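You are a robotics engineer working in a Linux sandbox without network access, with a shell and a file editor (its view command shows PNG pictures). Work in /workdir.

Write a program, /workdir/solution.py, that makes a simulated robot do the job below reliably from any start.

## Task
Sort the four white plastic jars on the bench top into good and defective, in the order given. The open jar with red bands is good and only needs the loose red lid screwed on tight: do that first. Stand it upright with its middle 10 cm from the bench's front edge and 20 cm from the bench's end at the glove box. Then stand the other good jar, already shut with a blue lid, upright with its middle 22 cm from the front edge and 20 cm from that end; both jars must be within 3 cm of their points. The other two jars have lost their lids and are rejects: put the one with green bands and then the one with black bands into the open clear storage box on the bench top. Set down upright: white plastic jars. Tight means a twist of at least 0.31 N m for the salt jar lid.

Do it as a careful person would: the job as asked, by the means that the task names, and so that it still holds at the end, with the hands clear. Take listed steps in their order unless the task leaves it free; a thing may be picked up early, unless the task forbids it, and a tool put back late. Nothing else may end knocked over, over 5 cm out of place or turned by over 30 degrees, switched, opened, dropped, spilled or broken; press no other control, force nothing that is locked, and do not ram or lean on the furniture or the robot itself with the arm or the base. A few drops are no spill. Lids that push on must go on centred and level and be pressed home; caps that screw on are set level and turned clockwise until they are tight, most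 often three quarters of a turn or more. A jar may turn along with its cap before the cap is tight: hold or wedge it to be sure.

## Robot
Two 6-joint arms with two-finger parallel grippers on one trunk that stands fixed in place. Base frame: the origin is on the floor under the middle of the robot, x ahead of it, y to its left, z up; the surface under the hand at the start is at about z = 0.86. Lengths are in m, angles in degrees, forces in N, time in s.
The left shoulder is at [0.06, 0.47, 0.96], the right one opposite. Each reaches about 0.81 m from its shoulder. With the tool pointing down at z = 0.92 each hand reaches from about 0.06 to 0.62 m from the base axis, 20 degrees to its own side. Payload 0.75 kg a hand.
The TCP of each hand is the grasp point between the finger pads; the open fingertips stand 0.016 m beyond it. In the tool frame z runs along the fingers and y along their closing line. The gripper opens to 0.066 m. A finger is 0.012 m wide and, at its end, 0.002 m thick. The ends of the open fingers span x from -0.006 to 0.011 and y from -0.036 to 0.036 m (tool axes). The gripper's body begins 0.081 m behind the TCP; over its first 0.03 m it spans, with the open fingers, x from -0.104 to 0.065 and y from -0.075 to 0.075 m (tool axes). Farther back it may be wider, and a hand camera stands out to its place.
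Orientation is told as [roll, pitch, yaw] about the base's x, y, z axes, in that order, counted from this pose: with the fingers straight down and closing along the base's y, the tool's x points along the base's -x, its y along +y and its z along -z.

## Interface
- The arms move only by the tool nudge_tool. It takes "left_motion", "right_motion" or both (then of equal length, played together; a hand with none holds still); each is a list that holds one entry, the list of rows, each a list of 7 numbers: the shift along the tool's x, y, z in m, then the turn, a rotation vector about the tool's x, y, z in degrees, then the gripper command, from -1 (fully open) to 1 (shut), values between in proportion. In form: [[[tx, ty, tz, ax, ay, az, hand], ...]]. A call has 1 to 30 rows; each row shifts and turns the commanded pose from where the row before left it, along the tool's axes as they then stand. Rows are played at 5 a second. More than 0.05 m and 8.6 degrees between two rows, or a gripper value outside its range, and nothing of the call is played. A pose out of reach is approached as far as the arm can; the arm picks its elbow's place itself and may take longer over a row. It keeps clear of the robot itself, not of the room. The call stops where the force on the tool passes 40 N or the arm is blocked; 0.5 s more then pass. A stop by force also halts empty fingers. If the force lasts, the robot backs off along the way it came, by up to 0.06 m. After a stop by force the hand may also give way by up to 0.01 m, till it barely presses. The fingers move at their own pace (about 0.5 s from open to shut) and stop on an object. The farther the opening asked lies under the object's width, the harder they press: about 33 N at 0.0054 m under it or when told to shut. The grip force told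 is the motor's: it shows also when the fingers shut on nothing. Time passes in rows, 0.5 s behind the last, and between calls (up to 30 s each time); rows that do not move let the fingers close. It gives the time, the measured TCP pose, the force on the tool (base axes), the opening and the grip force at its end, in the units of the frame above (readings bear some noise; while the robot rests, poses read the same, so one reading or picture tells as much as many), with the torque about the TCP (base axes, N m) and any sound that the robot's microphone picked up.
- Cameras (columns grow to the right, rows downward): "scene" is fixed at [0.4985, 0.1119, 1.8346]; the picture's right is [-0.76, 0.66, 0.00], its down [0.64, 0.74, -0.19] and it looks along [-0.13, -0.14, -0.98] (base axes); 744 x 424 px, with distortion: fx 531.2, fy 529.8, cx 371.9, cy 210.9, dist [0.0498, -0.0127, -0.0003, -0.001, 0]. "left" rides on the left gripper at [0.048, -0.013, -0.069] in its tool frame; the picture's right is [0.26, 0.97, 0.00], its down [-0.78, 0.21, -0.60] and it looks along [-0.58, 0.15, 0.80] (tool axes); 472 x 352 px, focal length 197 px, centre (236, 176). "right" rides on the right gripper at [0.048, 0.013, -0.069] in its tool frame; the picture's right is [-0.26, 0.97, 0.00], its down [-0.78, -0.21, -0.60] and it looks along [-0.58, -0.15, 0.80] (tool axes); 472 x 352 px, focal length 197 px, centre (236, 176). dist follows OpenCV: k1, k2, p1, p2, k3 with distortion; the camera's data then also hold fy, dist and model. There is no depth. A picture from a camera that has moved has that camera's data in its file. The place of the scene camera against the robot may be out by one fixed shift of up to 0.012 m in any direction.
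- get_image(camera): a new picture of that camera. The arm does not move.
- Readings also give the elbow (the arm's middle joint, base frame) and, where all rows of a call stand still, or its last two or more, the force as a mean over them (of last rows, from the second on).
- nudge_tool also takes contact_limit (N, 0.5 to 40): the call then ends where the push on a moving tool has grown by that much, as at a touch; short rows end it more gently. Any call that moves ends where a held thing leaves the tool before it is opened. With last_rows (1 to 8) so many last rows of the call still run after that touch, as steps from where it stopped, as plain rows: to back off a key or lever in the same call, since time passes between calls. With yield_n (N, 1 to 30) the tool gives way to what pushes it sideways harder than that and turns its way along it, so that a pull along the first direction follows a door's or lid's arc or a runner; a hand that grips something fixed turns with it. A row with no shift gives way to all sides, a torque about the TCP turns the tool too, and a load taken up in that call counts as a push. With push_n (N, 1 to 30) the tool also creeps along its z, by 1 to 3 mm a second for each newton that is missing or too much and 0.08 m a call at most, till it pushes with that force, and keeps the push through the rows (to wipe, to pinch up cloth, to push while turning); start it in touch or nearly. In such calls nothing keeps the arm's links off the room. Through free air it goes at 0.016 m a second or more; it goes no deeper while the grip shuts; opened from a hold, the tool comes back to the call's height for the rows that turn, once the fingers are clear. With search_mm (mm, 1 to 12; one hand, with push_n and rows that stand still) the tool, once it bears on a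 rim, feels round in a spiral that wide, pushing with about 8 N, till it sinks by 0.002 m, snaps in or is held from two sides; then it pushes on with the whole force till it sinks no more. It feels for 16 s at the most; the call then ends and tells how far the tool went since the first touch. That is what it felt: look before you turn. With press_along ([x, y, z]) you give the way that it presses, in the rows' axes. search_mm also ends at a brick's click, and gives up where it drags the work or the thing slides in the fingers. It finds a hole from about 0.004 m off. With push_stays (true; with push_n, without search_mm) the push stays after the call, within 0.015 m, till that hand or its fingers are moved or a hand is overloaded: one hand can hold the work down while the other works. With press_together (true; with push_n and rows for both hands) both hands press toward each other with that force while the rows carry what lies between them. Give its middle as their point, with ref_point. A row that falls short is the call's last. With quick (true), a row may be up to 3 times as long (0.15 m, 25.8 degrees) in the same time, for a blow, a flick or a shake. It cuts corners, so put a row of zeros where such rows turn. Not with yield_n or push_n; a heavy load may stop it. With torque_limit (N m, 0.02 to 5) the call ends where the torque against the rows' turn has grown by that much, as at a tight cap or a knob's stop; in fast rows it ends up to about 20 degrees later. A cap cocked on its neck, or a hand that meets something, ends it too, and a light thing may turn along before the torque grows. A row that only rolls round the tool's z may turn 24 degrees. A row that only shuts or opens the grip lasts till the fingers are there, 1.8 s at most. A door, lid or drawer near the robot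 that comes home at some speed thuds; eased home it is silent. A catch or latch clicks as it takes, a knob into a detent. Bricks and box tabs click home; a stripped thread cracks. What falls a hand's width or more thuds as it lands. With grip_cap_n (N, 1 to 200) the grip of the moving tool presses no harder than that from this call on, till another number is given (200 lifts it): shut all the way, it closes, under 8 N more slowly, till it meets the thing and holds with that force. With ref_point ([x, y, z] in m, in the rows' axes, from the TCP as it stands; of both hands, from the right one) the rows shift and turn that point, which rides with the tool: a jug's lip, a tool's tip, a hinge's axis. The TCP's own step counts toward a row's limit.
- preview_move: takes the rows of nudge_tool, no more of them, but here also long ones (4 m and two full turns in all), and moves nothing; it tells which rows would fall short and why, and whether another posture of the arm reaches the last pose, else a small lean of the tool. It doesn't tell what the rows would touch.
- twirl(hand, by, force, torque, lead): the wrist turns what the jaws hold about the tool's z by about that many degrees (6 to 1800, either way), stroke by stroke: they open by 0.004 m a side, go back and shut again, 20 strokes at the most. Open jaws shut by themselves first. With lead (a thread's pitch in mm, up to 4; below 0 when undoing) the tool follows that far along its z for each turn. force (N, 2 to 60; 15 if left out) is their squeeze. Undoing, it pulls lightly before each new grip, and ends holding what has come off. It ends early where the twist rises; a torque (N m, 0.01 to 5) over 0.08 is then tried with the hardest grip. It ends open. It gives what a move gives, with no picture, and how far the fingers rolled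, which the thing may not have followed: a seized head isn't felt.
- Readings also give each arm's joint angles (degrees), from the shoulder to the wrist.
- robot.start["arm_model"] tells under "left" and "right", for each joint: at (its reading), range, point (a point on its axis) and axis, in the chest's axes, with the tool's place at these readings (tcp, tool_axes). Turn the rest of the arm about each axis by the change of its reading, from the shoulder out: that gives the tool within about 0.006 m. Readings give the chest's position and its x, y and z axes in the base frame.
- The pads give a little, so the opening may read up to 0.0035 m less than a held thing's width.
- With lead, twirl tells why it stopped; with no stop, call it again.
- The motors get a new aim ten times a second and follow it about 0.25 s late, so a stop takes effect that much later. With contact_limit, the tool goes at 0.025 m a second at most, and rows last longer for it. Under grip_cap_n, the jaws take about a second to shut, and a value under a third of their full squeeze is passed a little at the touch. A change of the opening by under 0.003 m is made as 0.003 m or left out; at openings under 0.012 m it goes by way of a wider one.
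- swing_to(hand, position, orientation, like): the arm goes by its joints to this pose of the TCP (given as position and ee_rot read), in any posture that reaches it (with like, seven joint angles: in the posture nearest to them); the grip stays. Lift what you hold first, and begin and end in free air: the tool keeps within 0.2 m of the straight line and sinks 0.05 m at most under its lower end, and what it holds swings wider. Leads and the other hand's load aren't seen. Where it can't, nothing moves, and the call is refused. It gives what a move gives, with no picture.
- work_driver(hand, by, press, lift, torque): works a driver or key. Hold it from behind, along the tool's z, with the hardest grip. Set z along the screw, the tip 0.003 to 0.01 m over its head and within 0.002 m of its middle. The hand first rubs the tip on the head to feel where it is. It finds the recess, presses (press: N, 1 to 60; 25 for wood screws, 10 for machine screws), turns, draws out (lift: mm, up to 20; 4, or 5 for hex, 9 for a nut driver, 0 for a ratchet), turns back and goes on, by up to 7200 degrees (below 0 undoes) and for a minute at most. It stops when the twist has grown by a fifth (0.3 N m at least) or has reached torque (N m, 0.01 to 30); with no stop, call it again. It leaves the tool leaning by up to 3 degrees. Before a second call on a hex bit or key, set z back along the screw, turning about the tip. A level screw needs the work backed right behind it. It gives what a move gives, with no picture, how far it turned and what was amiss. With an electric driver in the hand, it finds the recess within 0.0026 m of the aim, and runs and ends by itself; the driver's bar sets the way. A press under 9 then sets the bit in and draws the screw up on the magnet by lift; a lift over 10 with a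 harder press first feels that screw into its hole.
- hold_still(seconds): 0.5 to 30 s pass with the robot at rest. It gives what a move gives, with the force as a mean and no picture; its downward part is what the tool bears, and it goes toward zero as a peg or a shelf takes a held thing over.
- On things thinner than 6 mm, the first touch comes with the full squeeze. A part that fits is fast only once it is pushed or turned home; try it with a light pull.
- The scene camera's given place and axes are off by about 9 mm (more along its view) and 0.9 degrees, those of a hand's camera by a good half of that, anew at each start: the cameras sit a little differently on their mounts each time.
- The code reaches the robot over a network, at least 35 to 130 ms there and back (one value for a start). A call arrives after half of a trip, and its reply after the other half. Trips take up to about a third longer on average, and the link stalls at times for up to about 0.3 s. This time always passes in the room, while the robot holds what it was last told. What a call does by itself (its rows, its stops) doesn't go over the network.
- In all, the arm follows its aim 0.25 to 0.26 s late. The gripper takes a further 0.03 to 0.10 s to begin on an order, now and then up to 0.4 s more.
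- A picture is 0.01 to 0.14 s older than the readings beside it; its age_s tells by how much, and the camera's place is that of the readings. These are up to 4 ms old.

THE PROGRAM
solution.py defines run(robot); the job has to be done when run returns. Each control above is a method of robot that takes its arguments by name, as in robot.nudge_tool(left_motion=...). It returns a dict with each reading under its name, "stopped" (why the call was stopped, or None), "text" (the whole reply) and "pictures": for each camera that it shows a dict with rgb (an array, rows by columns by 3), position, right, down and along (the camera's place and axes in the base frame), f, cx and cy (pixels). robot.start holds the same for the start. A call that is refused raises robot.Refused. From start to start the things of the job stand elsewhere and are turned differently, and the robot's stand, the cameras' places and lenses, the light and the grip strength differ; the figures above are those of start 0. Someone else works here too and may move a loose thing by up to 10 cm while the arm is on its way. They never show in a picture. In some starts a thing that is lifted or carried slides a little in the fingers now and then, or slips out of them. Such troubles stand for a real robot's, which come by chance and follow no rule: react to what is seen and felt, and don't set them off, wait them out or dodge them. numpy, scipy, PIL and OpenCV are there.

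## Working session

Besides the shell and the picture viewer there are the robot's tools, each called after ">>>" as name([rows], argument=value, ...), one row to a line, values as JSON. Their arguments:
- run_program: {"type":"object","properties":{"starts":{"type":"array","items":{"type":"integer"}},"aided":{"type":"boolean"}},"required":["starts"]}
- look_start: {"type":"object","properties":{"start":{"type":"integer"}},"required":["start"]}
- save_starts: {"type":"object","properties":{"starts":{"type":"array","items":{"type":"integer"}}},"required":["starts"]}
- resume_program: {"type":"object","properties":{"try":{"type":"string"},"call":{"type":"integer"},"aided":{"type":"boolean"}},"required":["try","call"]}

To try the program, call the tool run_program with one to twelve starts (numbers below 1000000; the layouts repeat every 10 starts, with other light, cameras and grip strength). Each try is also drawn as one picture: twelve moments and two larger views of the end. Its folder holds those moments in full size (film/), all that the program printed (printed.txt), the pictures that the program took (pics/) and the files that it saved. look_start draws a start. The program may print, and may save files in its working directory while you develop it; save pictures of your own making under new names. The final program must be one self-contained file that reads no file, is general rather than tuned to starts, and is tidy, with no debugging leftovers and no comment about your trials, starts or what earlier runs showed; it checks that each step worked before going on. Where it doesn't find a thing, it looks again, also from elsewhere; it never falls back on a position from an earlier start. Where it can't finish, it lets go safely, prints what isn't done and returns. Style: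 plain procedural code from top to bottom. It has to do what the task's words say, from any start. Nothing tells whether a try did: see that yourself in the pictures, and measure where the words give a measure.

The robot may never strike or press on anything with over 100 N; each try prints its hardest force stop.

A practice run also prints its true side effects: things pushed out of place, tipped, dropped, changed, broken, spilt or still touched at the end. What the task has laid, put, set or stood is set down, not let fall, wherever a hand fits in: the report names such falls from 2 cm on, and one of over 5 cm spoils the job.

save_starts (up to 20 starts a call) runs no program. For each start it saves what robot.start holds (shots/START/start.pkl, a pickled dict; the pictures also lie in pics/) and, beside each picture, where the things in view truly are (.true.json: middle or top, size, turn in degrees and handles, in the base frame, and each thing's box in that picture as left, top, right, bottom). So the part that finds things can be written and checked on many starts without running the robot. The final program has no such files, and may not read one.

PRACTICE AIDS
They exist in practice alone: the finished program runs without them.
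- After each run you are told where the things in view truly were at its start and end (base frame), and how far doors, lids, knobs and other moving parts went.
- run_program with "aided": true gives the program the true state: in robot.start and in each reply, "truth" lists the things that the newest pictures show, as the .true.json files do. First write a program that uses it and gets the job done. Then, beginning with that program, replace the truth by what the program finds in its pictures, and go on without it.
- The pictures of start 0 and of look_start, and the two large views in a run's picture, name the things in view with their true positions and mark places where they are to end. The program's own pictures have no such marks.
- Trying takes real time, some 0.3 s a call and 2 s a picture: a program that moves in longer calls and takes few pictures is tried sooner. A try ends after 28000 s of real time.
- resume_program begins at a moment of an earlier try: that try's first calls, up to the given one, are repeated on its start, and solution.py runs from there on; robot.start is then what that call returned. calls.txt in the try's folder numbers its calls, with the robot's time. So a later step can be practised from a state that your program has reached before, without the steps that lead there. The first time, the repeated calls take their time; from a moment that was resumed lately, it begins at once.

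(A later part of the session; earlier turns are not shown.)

View /workdir/tmp/a.png

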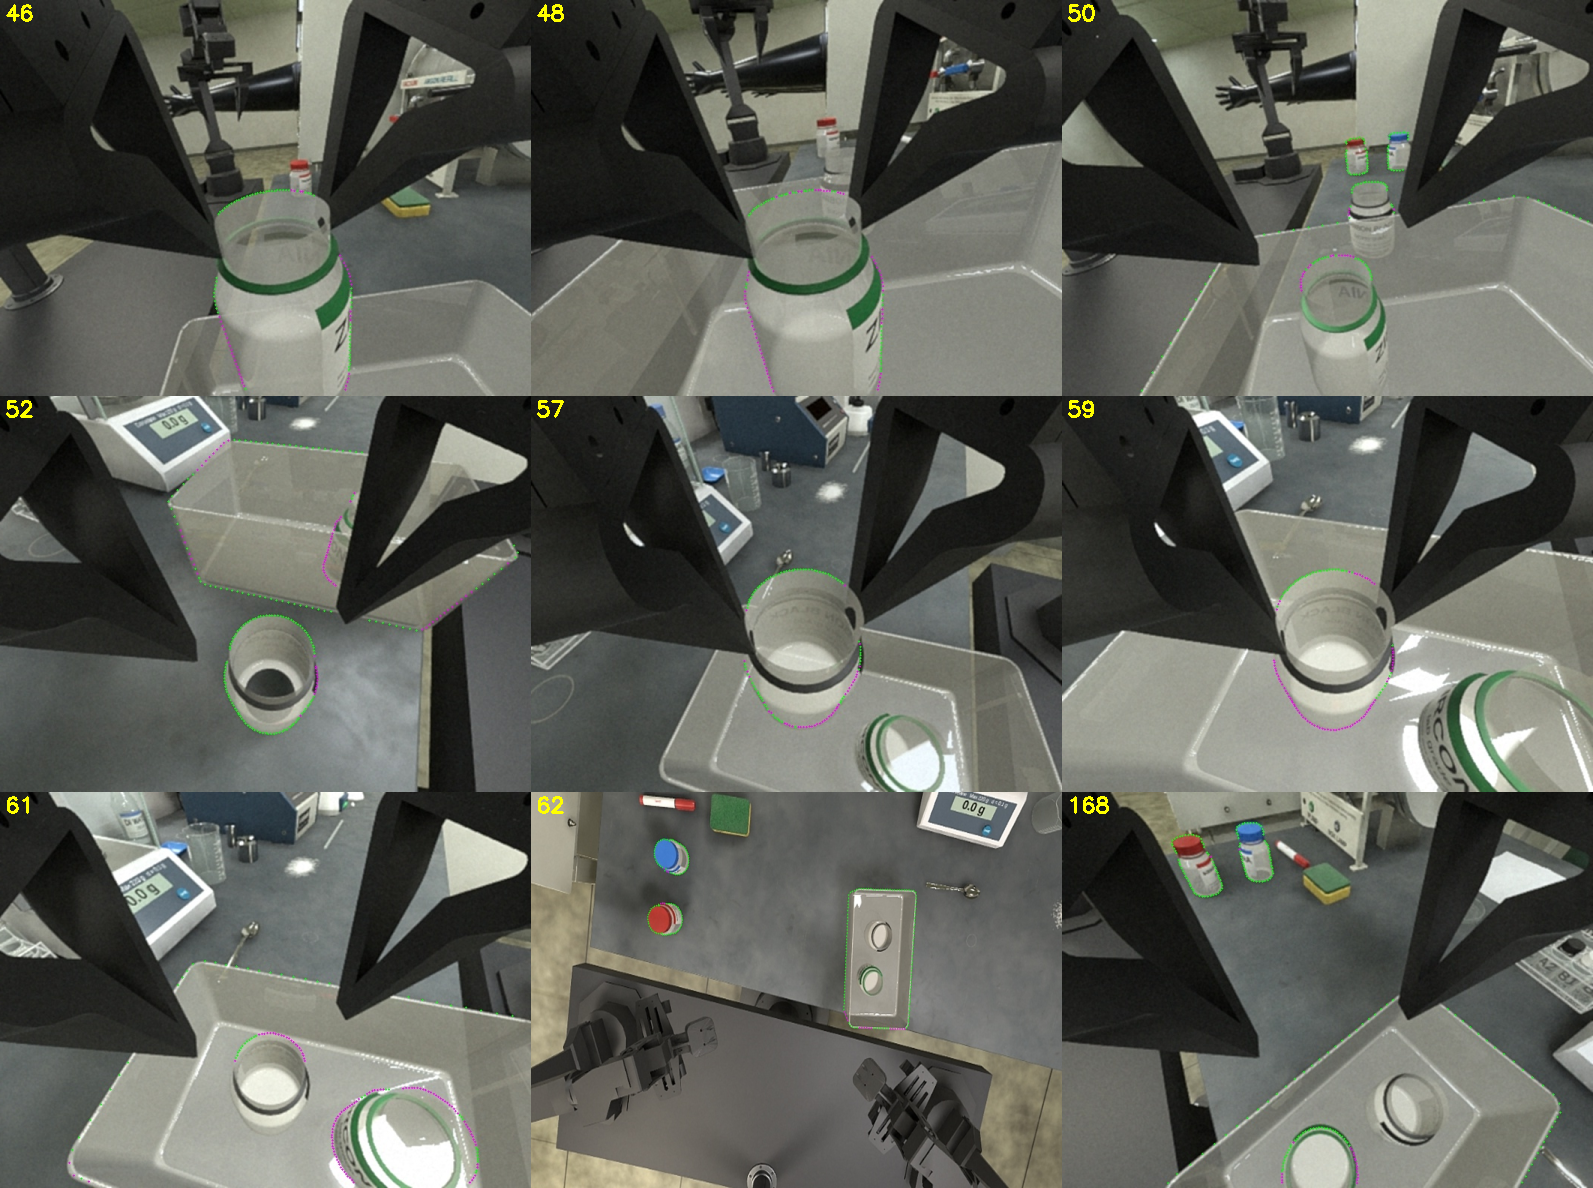

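```bash
cd /workdir && ls && wc -l src/*.py && cat build.sh
```

```text
an1.py
an2.py
an3.py
an4.py
an5.py
an6.py
an7.py
an8.py
build.sh
dbg.py
exp.py
kin.py
mont.py
off.py
pics
runs
sheet.py
shots
solution.py
src
start0
t1.py
t2.py
t3.py
t4.py
t5.py
t6.py
t7.py
t8.py
t9.py
tmp
vis0.py
   48 src/a_head.py
  100 src/b_kin.py
  437 src/c_vis.py
   93 src/d_clear.py
   50 src/e_state.py
  150 src/f_move.py
   96 src/g_survey.py
  126 src/h_plan.py
  119 src/i_handle.py
   91 src/j_cap.py
  102 src/k_job.py
 1412 total
cd /workdir; cat src/*.py $@ > solution.py; python3 -c "import ast;ast.parse(open('solution.py').read())"
```

```bash
cd /workdir && cat src/a_head.py src/b_kin.py
```

```text
"""Sort four jars: cap and stand the two good ones, put the two rejects into the box.

The program fits the outlines of jars, lid, box and its own fingers to its pictures. One least-squares
estimate holds both where the things are and how far arms and cameras are off their readings.
Every step is planned on that estimate, checked by a close look, and checked again when it is done.
Lengths are in metres and angles in radians unless a name or comment says otherwise.
"""
import cv2
import numpy as np
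from scipy.ndimage import map_coordinates
from scipy.spatial.transform import Rotation

DEG = np.pi / 180
UP = np.array([0.0, 0.0, 1.0])
HANDS = ("left", "right")
BENCH_Z = 0.86
JARS = ("salt", "blue", "green", "black")
TITLES = {"salt": "the jar with red bands", "blue": "the jar with the blue lid", "green": "the jar with green bands",
          "black": "the jar with black bands", "lid": "the red lid", "box": "the storage box"}

# Shapes: profiles as (radius, height), the box as (half width, half length, height).
BODY = [(0.0275, 0.0), (0.0301, 0.003), (0.0301, 0.060), (0.0278, 0.066), (0.0235, 0.074)]
NECK = [(0.0227, 0.074), (0.0227, 0.093)]
COLLAR = [(0.0248, 0.0755), (0.0248, 0.078)]
LID = [(0.0254, 0.0), (0.0255, 0.015), (0.0246, 0.016)]
LID_LOOSE, LID_SHUT = 0.083, 0.080
BOX = (0.0745, 0.131, 0.103)
BOX_FLOOR = 0.005
# Each fingertip's outline as the hand camera sees it, in tool axes, with y counted from the gripping face.
FINGERTIPS = np.array([[[-25.7, 12.5, -15], [-1.1, -1.0, 12.9], [7.8, 0.8, 18.0], [14.5, 14.8, -15]],
                       [[-12.1, -3.1, -15], [-1.3, -0.2, 15.7], [8.4, -0.5, 16.6], [15.0, -14.0, -15]]]) / 1000

# The arms: upper arm (ahead, up), forearm, wrist to TCP; joint senses against the model used here.
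UPPER_ARM, FOREARM, HAND_LENGTH = (0.05955, 0.3), 0.3, 0.1997
SENSE = {"left": np.array([-1, 1, 1, -1, 1, -1]), "right": np.ones(6)}
REAL_JOINTS = [0, 1, 3, 4, 5, 6]
FINGERS_DOWN = np.diag([-1.0, 1.0, -1.0])
FULL_OPENING = 0.066


class Trouble(Exception):
    """A step that did not work."""


class Lost(Trouble):
    """The named thing is not where it was thought to be."""


# ---------------------------------------------------------------- kinematics

def turn(axis, angle):
    """Rotation matrices about the axis 0, 1 or 2 for an array of angles."""
    angle = np.asarray(angle, float)
    matrix = np.zeros(angle.shape + (3, 3))
    i, j = (axis + 1) % 3, (axis + 2) % 3
    matrix[..., axis, axis] = 1
    matrix[..., i, i] = matrix[..., j, j] = np.cos(angle)
    matrix[..., j, i] = np.sin(angle)
    matrix[..., i, j] = -np.sin(angle)
    return matrix


def from_vector(vector):
    return Rotation.from_rotvec(vector).as_matrix()


def to_vector(matrix):
    return Rotation.from_matrix(matrix).as_rotvec()


def apply(matrix, vector):
    return (matrix @ np.asarray(vector, float)[..., None])[..., 0]


def wrap(angle):
    return (angle + np.pi) % (2 * np.pi) - np.pi


def length(vector):
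    return np.linalg.norm(vector, axis=-1)


def aim(tilt, heading):
    """Tool axes with a level closing line and the fingers tilted from straight down toward the heading."""
    return turn(2, heading) @ turn(1, -np.asarray(tilt)) @ FINGERS_DOWN


def forward(q):
    """TCP, tool axes, wrist and elbow, counted from the shoulder, for an array of joint vectors."""
    waist = turn(2, q[..., 0])
    elbow = waist @ turn(1, q[..., 1]) @ np.array([UPPER_ARM[0], 0, UPPER_ARM[1]])
    forearm = waist @ turn(1, q[..., 1] + q[..., 2])
    wrist = elbow + FOREARM * forearm[..., 2]
    axes = forearm @ turn(2, q[..., 3]) @ turn(1, q[..., 4]) @ turn(2, q[..., 5])
    return wrist + HAND_LENGTH * axes[..., 2], axes, wrist, elbow


def inverse(tcp, axes, bend):
    """Joint vectors for poses counted from the shoulder; bend is the sign of the wrist's pitch. NaN out of reach."""
    wrist = tcp - HAND_LENGTH * axes[..., 2]
    upper, crook, span = np.hypot(*UPPER_ARM), np.arctan2(*UPPER_ARM), length(wrist)
    with np.errstate(invalid="ignore"):
        at_shoulder = np.arccos((upper ** 2 + span ** 2 - FOREARM ** 2) / (2 * upper * span))
        at_elbow = np.arccos((upper ** 2 + FOREARM ** 2 - span ** 2) / (2 * upper * FOREARM))
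    waist = np.arctan2(wrist[..., 1], wrist[..., 0])
    shoulder = np.arctan2(length(wrist[..., :2]), wrist[..., 2]) - at_shoulder - crook
    elbow = np.pi - at_elbow + crook
    rest = np.swapaxes(turn(2, waist) @ turn(1, shoulder + elbow), -1, -2) @ axes
    return np.stack([waist, shoulder, elbow, np.arctan2(bend * rest[..., 1, 2], bend * rest[..., 0, 2]),
                     bend * np.arccos(np.clip(rest[..., 2, 2], -1, 1)),
                     np.arctan2(bend * rest[..., 2, 1], -bend * rest[..., 2, 0])], axis=-1)


def joints_near(tcp, axes, guess):
    """The joint vector next to the guess that gives this pose; it also works with a straight wrist."""
    q = np.array(guess, float)
    for _ in range(4):
        tcps, frames = forward(q + 1e-5 * np.eye(7, 6, -1))[:2]
        slope = np.c_[tcps[1:] - tcps[0], 0.2 * to_vector(frames[1:] @ frames[0].T)].T / 1e-5
        error = np.r_[tcp - tcps[0], 0.2 * to_vector(axes @ frames[0].T)]
        q += np.linalg.solve(slope.T @ slope + 1e-4 * np.eye(6), slope.T @ error)
    return q


def arm_errors(world, hand):
    """The 18 estimated errors of an arm: joint zeros, base shift, base turn, camera shift, camera turn."""
    return world["x"][world["slot"][hand]]


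def true_tool(world, hand, q, errors=None):
    """Where the TCP, the tool's axes, the wrist and the elbow truly are at the read joint angles q."""
    errors = arm_errors(world, hand) if errors is None else errors
    tcp, axes, wrist, elbow = forward(q + errors[..., :6])
    lean, origin = from_vector(errors[..., 9:12]), world["shoulder"][hand] + errors[..., 6:9]
    return origin + apply(lean, tcp), lean @ axes, origin + apply(lean, wrist), origin + apply(lean, elbow)


def true_joints(world, hand, tcp, axes, bend):
    """The joint readings at which the tool truly has this pose."""
    errors = arm_errors(world, hand)
    lean = from_vector(errors[9:12])
    return wrap(inverse((tcp - world["shoulder"][hand] - errors[6:9]) @ lean, lean.T @ axes, bend) - errors[:6])


def tool_now(world, hand):
    return true_tool(world, hand, world["q"][hand])[:2]
```

```bash
cd /workdir && cat src/c_vis.py
```

```text
# ---------------------------------------------------------------- the estimate

def add_unknowns(world, name, value, spread):
    """Gives the name a fresh set of unknowns; what was measured under its earlier set stays as it is."""
    count = len(world["x"])
    world["slot"][name] = np.arange(count, count + len(value))
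    world["x"] = np.r_[world["x"], value]
    world["prior"] = np.r_[world["prior"], value]
    world["spread"] = np.r_[world["spread"], spread]


def in_box(world, places, margin=0.0):
    if "box" not in world["slot"]:
        return np.zeros(np.shape(places)[:-1], bool)
    origin, axes = pose_in(world, world["slot"]["box"])
    return (np.abs((places[..., :2] - origin[:2]) @ axes[:2, :2]) < np.array(BOX[:2]) + margin).all(axis=-1)


def standing_at(world, place):
    """The foot of a thing that stands at the place (x, y), on the bench or in the box."""
    return np.r_[place[:2], BENCH_Z + BOX_FLOOR * in_box(world, place)]


def note_place(world, name, place, spread=0.01):
    """Notes a thing as standing upright near the place (x, y), the box with its yaw as a third number."""
    if name == "box":
        add_unknowns(world, name, [place[0], place[1], BENCH_Z, 0, 0, place[2]], [spread, spread, 1e-5, 1e-5, 1e-5, 6 * spread])
    else:
        add_unknowns(world, name, np.r_[standing_at(world, place), 0, 0, 0], [spread, spread] + [1e-5] * 4)


def pose_in(world, slot):
    return world["x"][slot[:3]], from_vector(world["x"][slot[3:]])


def place_of(world, name):
    return world["x"][world["slot"][name][:3]]


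def spot_of(world, name):
    """The thing's x, y and yaw."""
    return world["x"][world["slot"][name][[0, 1, 5]]]


def things(world):
    return [name for name in JARS + ("lid", "box") if name in world["slot"]]


def camera_pose(world, view, errors=None):
    """The view's camera in the base frame. A view with a frame is told from the TCP, with that frame as the tool's axes."""
    camera = view["camera"]
    errors = world["x"][world["slot"][camera]] if errors is None else errors
    place, axes = world["mount"][camera]
    place, axes = place + errors[..., -6:-3], from_vector(errors[..., -3:]) @ axes
    if camera == "scene":
        return place, axes
    tcp, tool = (0, view["frame"]) if "frame" in view else true_tool(world, camera, view["q"], errors)[:2]
    return tcp + apply(tool, place), tool @ axes


def project(view, pose, points):
    """Pixels and depths of the points."""
    local = (points - pose[0]) @ pose[1]
    depth = local[..., 2]
    x, y = local[..., 0] / np.maximum(depth, 1e-3), local[..., 1] / np.maximum(depth, 1e-3)
    if view["dist"] is not None:
        k1, k2, p1, p2, k3 = view["dist"]
        r2 = np.minimum(x * x + y * y, 1.5)
        gain = 1 + r2 * (k1 + r2 * (k2 + r2 * k3))
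        x, y = x * gain + 2 * p1 * x * y + p2 * (r2 + 2 * x * x), y * gain + p1 * (r2 + 2 * y * y) + 2 * p2 * x * y
    return np.stack([x, y], axis=-1) * view["focal"] + view["centre"], depth


def linearise(world, view, edges):
    """Pixels of the edges' model points, the unknowns that they hang on, and their slopes by those unknowns
    and by a small shift and turn of the camera."""
    own = world["slot"][view["camera"]]
    places, frames = camera_pose(world, view, world["x"][own] + 1e-5 * np.eye(len(own) + 1, len(own), -1))
    chain = np.c_[places[1:] - places[0], to_vector(frames[1:] @ frames[0].T)].T / 1e-5
    pose = places[0], frames[0]
    unknowns = np.concatenate([own] + [edge["slot"] for edge in edges])
    pixels, by_unknown, by_camera = [], [], []
    for number, edge in enumerate(edges):
        origin, axes = pose_in(world, edge["slot"])
        arms = edge["points"] @ axes.T
        local = (origin + arms - pose[0]) @ pose[1]
        across = pose[1].T[:2] - (local[:, :2] / local[:, 2:])[..., None] * pose[1][:, 2]
        by_point = across * view["focal"][:, None] / local[:, 2, None, None]
        camera = -np.concatenate([by_point, np.cross((origin + arms - pose[0])[:, None], by_point)], axis=2)
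        slope = np.zeros((len(arms), 2, len(unknowns)))
        slope[..., :len(own)] = camera @ chain
        first = len(own) + 6 * number
        slope[..., first:first + 6] = np.concatenate([by_point, np.cross(arms[:, None], by_point)], axis=2)
        pixels.append(project(view, pose, origin + arms)[0])
        by_unknown.append(slope)
        by_camera.append(camera)
    return np.concatenate(pixels), unknowns, np.concatenate(by_unknown), np.concatenate(by_camera)


def evidence(world, view, edges, tolerance=0.6):
    """What the edges measured in one view say about the unknowns, as a matrix and vector of normal equations."""
    matrix, vector = np.zeros((len(world["x"]),) * 2), np.zeros(len(world["x"]))
    if not edges:
        return matrix, vector
    pixels, unknowns, slope, by_camera = linearise(world, view, edges)
    normals, found, trust = (np.concatenate([edge[key] for edge in edges]) for key in ("normals", "found", "trust"))
    miss = ((found - pixels) * normals).sum(axis=1)
    rows = (normals[..., None] * np.concatenate([slope, by_camera], axis=2)).sum(axis=1)
    weight = trust / (1 + (miss / tolerance) ** 2)
    full, side = rows.T @ (rows * weight[:, None]), rows.T @ (weight * miss)
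    wobble = np.r_[[3e-4] * 3, [1e-3] * 3] * (0.3 if "frame" in view or view["camera"] == "scene" else 1)
    share = full[:-6, -6:] @ np.linalg.inv(full[-6:, -6:] + np.diag(wobble ** -2))
    np.add.at(matrix, np.ix_(unknowns, unknowns), full[:-6, :-6] - share @ full[-6:, :-6])
    np.add.at(vector, unknowns, side[:-6] - share @ side[-6:])
    return matrix, vector


def knowledge(world):
    """The normal equations of the priors and of all views taken in so far."""
    matrix, vector = np.diag(world["spread"] ** -2), (world["prior"] - world["x"]) / world["spread"] ** 2
    for view, edges in world["seen"]:
        more = evidence(world, view, edges)
        matrix, vector = matrix + more[0], vector + more[1]
    return matrix, vector


# ---------------------------------------------------------------- outlines in pictures

def make_view(world, camera, picture):
    """A picture with its camera's data and the colour channels that the things stand out in."""
    rgb = np.asarray(picture["rgb"], np.float32)
    red, green, blue = rgb[..., 0], rgb[..., 1], rgb[..., 2]
    total = red + green + blue + 30
    white = np.log(total)
    groove = cv2.morphologyEx(white, cv2.MORPH_BLACKHAT, np.ones((5, 5) if camera == "scene" else (9, 9)))
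    colour = (rgb.max(axis=2) - rgb.min(axis=2)) / total
    cool = 6 * (blue - (red + green) / 2) / total
    view = {"camera": camera, "dist": picture.get("dist"), "size": np.array(white.shape[::-1]),
            "focal": np.array([picture["f"], picture.get("fy", picture["f"])]),
            "centre": np.array([picture["cx"], picture["cy"]]) - 0.5,
            "channels": {"white": white, "dark": -np.log(np.minimum(total, 360) + 45), "bench": cool, "box": 0.6 * white - 1.2 * cool,
                         "red": np.maximum(red - np.maximum(green, blue), 0) / 80, "blue": np.maximum(blue - red, 0) / 80,
                         "green": np.maximum(green - np.maximum(red, blue), 0) / 30,
                         "black": 2 * groove * np.clip(1.5 - 12 * colour, 0, 1)},
            "hidden": np.pad(np.zeros(np.array(white.shape) - 8, np.uint8), 4, constant_values=1)}
    if camera != "scene":
        place, axes = world["mount"][camera]
        tool = Rotation.from_matrix(np.c_[picture["right"], picture["down"], picture["along"]]).as_matrix() @ axes.T
        view["q"] = joints_near(picture["position"] - tool @ place - world["shoulder"][camera], tool, world["q"][camera])
        view["opening"] = world["opening"][camera]
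    hide_robot(world, view)
    return view


def fingertips(opening):
    return FINGERTIPS + np.array([1, -1])[:, None, None] * np.array([0, opening / 2, 0])


def hide_robot(world, view):
    """Marks the pixels that the arms and the camera's own fingers cover."""
    pose = camera_pose(world, view)
    for hand in HANDS:
        if hand != view["camera"]:
            centres, radii = arm_spheres(world, hand, world["q"][hand], world["opening"][hand])
            pixels, depths = project(view, pose, centres)
            for pixel, depth, radius in zip(pixels, depths, radii):
                if depth > 0.03 and length(pixel - view["centre"]) < 600:
                    cv2.circle(view["hidden"], tuple(int(v) for v in pixel), int(view["focal"][0] * radius / depth) + 2, 1, -1)
    if view["camera"] != "scene":
        mount = camera_pose(world, dict(view, frame=np.eye(3)))
        for tip in fingertips(view["opening"]):
            a, b, c, d = project(view, mount, tip)[0]
            corners = np.array([b + 900 * (a - b) / length(a - b), b, c, c + 900 * (d - c) / length(d - c)]).astype(np.int32)
            cv2.fillPoly(view["hidden"], [corners], 1)
            cv2.polylines(view["hidden"], [corners], False, 1, 7)


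def sample(image, pixels):
    return map_coordinates(image, [pixels[..., 1], pixels[..., 0]], order=1, mode="nearest")


def pixel_index(view, pixels):
    columns, rows = (np.clip(pixels[..., k] + 0.5, 0, view["size"][k] - 1).astype(np.int32) for k in (0, 1))
    return rows * int(view["size"][0]) + columns


def in_sight(view, pixels):
    return view["hidden"].take(pixel_index(view, pixels)) == 0


def lathe(profile, count, lift=0.0):
    angles = np.arange(count) * 2 * np.pi / count
    return np.concatenate([np.c_[r * np.cos(angles), r * np.sin(angles), np.full(count, z + lift)] for r, z in profile])


def solids(world, name, count=72):
    """A thing as convex parts: their corner points and the channel that shows their outline."""
    if name == "box":
        corner = lathe([(0.012, 0)], count // 3)
        rim = corner + np.sign(corner + 1e-9) * [BOX[0] - 0.012, BOX[1] - 0.012, 0]
        return [(np.r_[rim * 0.985, rim + BOX[2] * UP], "box")]
    if name == "lid":
        return [(lathe(LID, count), "red")]
    if name in world["lids"]:
        return [(lathe(BODY, count), "white"), (lathe(LID, count, world["lids"][name]), "red" if name == "salt" else name)]
    return [(lathe(BODY, count), "white"), (lathe(NECK, count), "white"), (lathe(COLLAR, count), None)]


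def outward(pixels, middle):
    along = np.gradient(pixels, axis=0)
    normals = np.c_[along[:, 1], -along[:, 0]] / (length(along)[:, None] + 1e-9)
    return normals * np.sign(((pixels - middle) * normals).sum())


def outlines(world, view, names):
    """Points along the things' visible outlines, as the estimate expects them in this view."""
    pose = camera_pose(world, view)
    if names == ["fingers"]:
        edges = []
        for tip in fingertips(view["opening"]):
            for start, end, share in zip(tip, tip[1:], (np.linspace(0, 0.9, 16), np.linspace(0.25, 0.75, 6), np.linspace(0.1, 1, 16))):
                points = start + share[:, None] * (end - start)
                pixels = project(view, pose, points)[0]
                edges.append({"name": "fingers", "slot": world["slot"]["fingers"], "channel": "dark", "points": points,
                              "pixels": pixels, "normals": outward(pixels, project(view, pose, tip.mean(axis=0))[0])})
        return edges
    parts = []
    for name in (names if "frame" in view else things(world)):
        slot = world["slot"]["held" if "frame" in view else name]
        origin, axes = pose_in(world, slot)
        for corners, channel in solids(world, name):
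            pixels, depths = project(view, pose, origin + corners @ axes.T)
            if depths.min() < 0.02:
                continue
            loop = cv2.convexHull(pixels.astype(np.float32), returnPoints=False)[:, 0]
            loop = np.r_[loop, loop[0]]
            way = np.r_[0, np.cumsum(length(np.diff(pixels[loop], axis=0)))]
            stops = np.linspace(0, way[-1], int(np.clip(way[-1] / 2.5, 12, 140)), endpoint=False)
            points = np.stack([np.interp(stops, way, corners[loop, k]) for k in range(3)], axis=1)
            pixels = project(view, pose, origin + points @ axes.T)[0]
            parts.append({"name": name, "slot": slot, "channel": channel, "points": points, "pixels": pixels,
                          "normals": outward(pixels, pixels.mean(axis=0)), "depth": depths.mean()})
    edges = []
    for part in parts:
        if part["name"] not in names or part["channel"] is None:
            continue
        keep = in_sight(view, part["pixels"])
        capping = part["name"] in JARS and part["channel"] != "white"
        if capping:
            keep &= part["points"][:, 2] > world["lids"][part["name"]] + 0.0003
        for other in parts:
            same = other["name"] == part["name"]
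            behind = not same and other["depth"] > part["depth"] and (part["channel"] in ("red", "blue") or other["name"] in ("box", "lid"))
            if other is not part and not (same and capping) and not behind:
                keep &= ((part["pixels"][:, None] - other["pixels"]) * other["normals"]).sum(axis=2).max(axis=1) > 1.5
        if keep.any():
            edges.append(dict(part, **{key: part[key][keep] for key in ("points", "pixels", "normals")}))
    return edges


def measure(view, edges, reach):
    """Looks across each outline point, up to reach pixels either way, for the step from thing to background."""
    steps = np.arange(-reach - 1, reach + 1.01, 0.5)
    middles = (steps[:-3] + steps[3:]) / 2
    for edge in edges:
        lines = edge["pixels"][:, None] + edge["normals"][:, None] * steps[:, None]
        sideways = (edge["normals"][:, ::-1] * [-1, 1])[:, None]
        values = sum(sample(view["channels"][edge["channel"]], lines + k * sideways) for k in (-1, 0, 1)) / 3
        drop = values[:, :-3] - values[:, 3:]
        best = np.clip((drop * np.exp(-0.35 * (middles / reach) ** 2)).argmax(axis=1), 1, len(middles) - 2)
        before, peak, after = (drop[np.arange(len(best)), best + k] for k in (-1, 0, 1))
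        offset = middles[best] + 0.5 * np.clip(0.5 * (before - after) / np.minimum(before - 2 * peak + after, -1e-6), -1, 1)
        edge["found"] = edge["pixels"] + edge["normals"] * offset[:, None]
        edge["trust"] = np.clip(peak / 0.15, 0, 1) * (0.3 if edge["name"] == "box" else 1)
        edge["good"] = (np.abs(offset) < (1.5 if edge["name"] == "box" else 0.9)) & (peak > 0.06)
    return edges


def contrast(view, channel, pixels, normals, blur):
    """How clearly the channel falls outward at the pixels, from -0.5 to 1."""
    if (channel, blur) not in view["channels"]:
        smooth = cv2.GaussianBlur(view["channels"][channel], (0, 0), blur)
        view["channels"][channel, blur] = [np.pad(slope[1:-1, 1:-1], 1) * blur for slope in np.gradient(smooth)]
    down, right = (slope.take(pixel_index(view, pixels)) for slope in view["channels"][channel, blur])
    return np.clip((right * normals[..., 0] + down * normals[..., 1]) / -0.08, -0.5, 1)


def rough_fit(world, view, names, covariance):
    """Tries many draws from the estimate's uncertainty and moves the estimate to the one that suits the view best."""
    edges = outlines(world, view, names)
    if not edges:
        return
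    pixels, unknowns, slope, _ = linearise(world, view, edges)
    root = np.linalg.cholesky(covariance)
    shifts = slope.reshape(-1, len(unknowns)) @ root[unknowns]
    basis, sizes, ways = np.linalg.svd(shifts / np.sqrt(len(pixels)), full_matrices=False)
    loose = sizes > 0.7
    if not loose.any():
        return
    shifts = (basis[:, loose] * sizes[loose] * np.sqrt(len(pixels))).T
    ends = np.cumsum([0] + [len(edge["points"]) for edge in edges])
    random = np.random.default_rng(0)
    best = np.zeros((1, loose.sum()))
    for width, blur in ((None, 4), (6, 4), (3, 2), (1.5, 2)):
        scatter = 1.3 if width is None else np.minimum(width / sizes[loose], 0.8)
        draws = np.r_[best, best[random.integers(len(best), size=2500)] + scatter * random.normal(size=(2500, loose.sum()))]
        moved = pixels + (draws @ shifts).reshape(len(draws), -1, 2)
        score = sum(contrast(view, edge["channel"], moved[:, a:b], edge["normals"], blur).sum(axis=1)
                    for edge, a, b in zip(edges, ends, ends[1:])) / len(pixels) - 0.004 * (draws ** 2).sum(axis=1)
        best = draws[np.argsort(-score)[:12]]
    world["x"] = world["x"] + root @ ways[loose].T @ best[0]


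def take_in(world, view, names):
    """Fits the named things to the view and keeps the edges of those that fit well in the estimate.
    Returns for each thing in sight the share of its outline that was found."""
    matrix, vector = knowledge(world)
    start = world["x"].copy()
    shares, trusted = {}, list(names)
    for _ in range(2):
        rough_fit(world, view, trusted, np.linalg.inv(matrix))
        for reach in (6, 4, 3, 2, 2):
            edges = measure(view, outlines(world, view, trusted), reach)
            for _ in range(2):
                more = evidence(world, view, edges, reach / 3)
                world["x"] = world["x"] + np.linalg.solve(matrix + more[0], vector + more[1] - matrix @ (world["x"] - start))
        edges = measure(view, outlines(world, view, trusted), 2)
        for name in trusted:
            good = np.concatenate([edge["good"] for edge in edges if edge["name"] == name] + [[]])
            if len(good) >= 20:
                shares[name] = good.mean()
        fitting = [name for name in trusted if shares.get(name, 0) > 0.5]
        if fitting and not any(name in shares and name not in fitting for name in trusted):
            bare = {key: value for key, value in view.items() if key not in ("channels", "hidden")}
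            world["seen"].append((bare, [edge for edge in edges if edge["name"] in fitting]))
            return shares
        world["x"], trusted = start.copy(), fitting
        if not trusted:
            break
    return shares


# ---------------------------------------------------------------- searching for things

def likeness(world, view, name, places):
    """For an array of places (x, y, yaw): how well the thing would fit the view there, and how much of it is in sight."""
    pose = camera_pose(world, view)
    origins = np.c_[places[:, :2], np.full(len(places), BENCH_Z)][:, None]
    parts = solids(world, name, 18)
    corners = np.concatenate([points for points, channel in parts if channel == parts[0][1]])
    pixels, depths = project(view, pose, origins + corners @ np.swapaxes(turn(2, places[:, 2]), 1, 2))
    ways = lathe([(1, 0)], 20)[:, :2]
    hull = np.take_along_axis(pixels, (pixels @ ways.T).argmax(axis=1)[..., None], axis=1)
    sides = np.roll(hull, -1, axis=1) - hull
    weights = length(sides)[..., None]
    normals = (sides[..., ::-1] * [1, -1] / (weights + 1e-9))[:, :, None]
    count = 8 if name == "box" else 2
    points = hull[:, :, None] + sides[:, :, None] * ((np.arange(count) + 0.5) / count)[:, None]
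    weights = weights * in_sight(view, points) / (weights.sum(axis=1, keepdims=True) * count + 1e-9)
    weights = weights * (depths.min(axis=1) > 0.03)[:, None, None]
    blur = (1.5 if view["camera"] == "scene" else 2) * (2 if name == "box" else 1)
    score = (contrast(view, parts[0][1], points, normals, blur) * weights).sum(axis=(1, 2))
    sight = weights.sum(axis=(1, 2))
    if name != "box":
        channel = "red" if name in ("salt", "lid") else name
        ring = (0.015, 0.016) if name == "lid" else (0.015, 0.096) if name in world["lids"] else (0.0245, 0.077)
        marks = project(view, pose, origins + lathe([ring], 16))[0]
        tint = np.clip(sample(cv2.dilate(view["channels"][channel], np.ones((3, 3))), marks) / 0.5, 0, 1) * in_sight(view, marks)
        tint = np.sort(tint, axis=1)[:, 5 if ring[0] > 0.02 else 0:].mean(axis=1)
        score = np.sqrt(np.maximum(score, 0) * tint) * (depths.min(axis=1) > 0.03)
    return score, sight


def suitability(world, views, name, places):
    score, sight = np.sum([likeness(world, view, name, places) for view in views], axis=0)
    return score / np.maximum(sight, 0.35 * len(views) + 0.45)


def from_corner(world, places):
    """The places counted from the bench's corner: away from the front edge, and toward the glove box."""
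    return (places[..., :2] - world["corner"][:2]) @ turn(2, world["corner"][2])[:2, :2]


def to_base(world, offsets):
    return world["corner"][:2] + np.asarray(offsets) @ turn(2, world["corner"][2])[:2, :2].T


def search(world, views, name, near=None):
    """The place (x, y, yaw) within the arms' reach where the thing suits the views best, and its score."""
    step = 0.016 if name == "box" else 0.006
    yaws = np.arange(0, np.pi, 10 * DEG) if name == "box" else [0.0]
    places = np.stack(np.meshgrid(np.arange(0.2, 0.8, step), np.arange(-0.65, 0.6, step), yaws), axis=-1).reshape(-1, 3)
    keep = np.min([length(places[:, :2] - world["shoulder"][hand][:2]) for hand in HANDS], axis=0) < 0.83
    if world["corner"] is not None:
        depth, across = from_corner(world, places).T
        keep &= (depth > 0.01) & (depth < 0.5) & (across < 0)
    if near is not None:
        keep &= length(places[:, :2] - near[:2]) < 0.13
    places = places[keep]
    inner = np.array([(x, y, 0) for x in (-0.05, 0, 0.05) for y in (-0.1, -0.05, 0, 0.05, 0.1)] if name == "box" else [(0, 0, 0)])
    inner = np.c_[places[:, :2], np.full(len(places), BENCH_Z + 0.01)][:, None] + inner @ np.swapaxes(turn(2, places[:, 2]), 1, 2)
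    places = places[room_gaps(world, inner, 0.012, (name,)).min(axis=1) > 0]
    for step in (step, step / 3, step / 9):
        score = np.concatenate([suitability(world, views, name, some) for some in np.array_split(places, len(places) // 4000 + 1)])
        best = places[np.argsort(-score)[:12]]
        around = np.stack(np.meshgrid(*[np.linspace(-0.5, 0.5, 5) * step] * 2, np.linspace(-5, 5, 5) * step if name == "box" else [0.0]), axis=-1)
        places = (best[:, None] + around.reshape(-1, 3)).reshape(-1, 3)
    return best[0], score.max()


def edge_score(world, views, points, inward):
    """For arrays of lines on the bench top: how clearly bench lies on their inward side and floor on the other."""
    score = sight = 0
    for view in views:
        pose = camera_pose(world, view)
        lines = points - 0.02 * UP * (((points - pose[0]) * inward).sum(axis=-1, keepdims=True) > 0)
        (inner, depths), (outer, _) = project(view, pose, lines + 0.004 * inward), project(view, pose, lines - 0.004 * inward)
        seen = in_sight(view, inner) & in_sight(view, outer) & (depths > 0.05)
        tint = cv2.GaussianBlur(view["channels"]["bench"], (0, 0), 0.8)
        score = score + (np.clip((sample(tint, inner) - sample(tint, outer)) / 0.2, -1, 1) * seen).sum(axis=-1)
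        sight = sight + seen.sum(axis=-1)
    return score / np.maximum(sight, 0.5 * points.shape[-2])


def find_corner(world, views):
    """The bench's corner at the glove box as (x, y, yaw), and the score of the less clear of its two edges."""
    fronts, yaws = (grid.ravel() for grid in np.meshgrid(np.arange(0.15, 0.55, 0.002), np.arange(-10, 10.1, 0.5) * DEG))
    frames = turn(2, yaws)
    origins = np.c_[fronts, np.zeros(len(fronts)), np.full(len(fronts), BENCH_Z)]
    lines = origins[:, None] + np.linspace(-0.6, 0.4, 80)[:, None] * frames[:, None, :, 1]
    front_score = edge_score(world, views, lines, frames[:, None, :, 0])
    origin, frame = origins[front_score.argmax()], frames[front_score.argmax()]
    corners = origin + np.arange(0.1, 0.85, 0.002)[:, None] * frame[:, 1]
    end_score = edge_score(world, views, corners[:, None] + np.linspace(0.01, 0.28, 60)[:, None] * frame[:, 0], -frame[:, 1])
    return np.r_[corners[end_score.argmax(), :2], yaws[front_score.argmax()]], min(front_score.max(), end_score.max())
```

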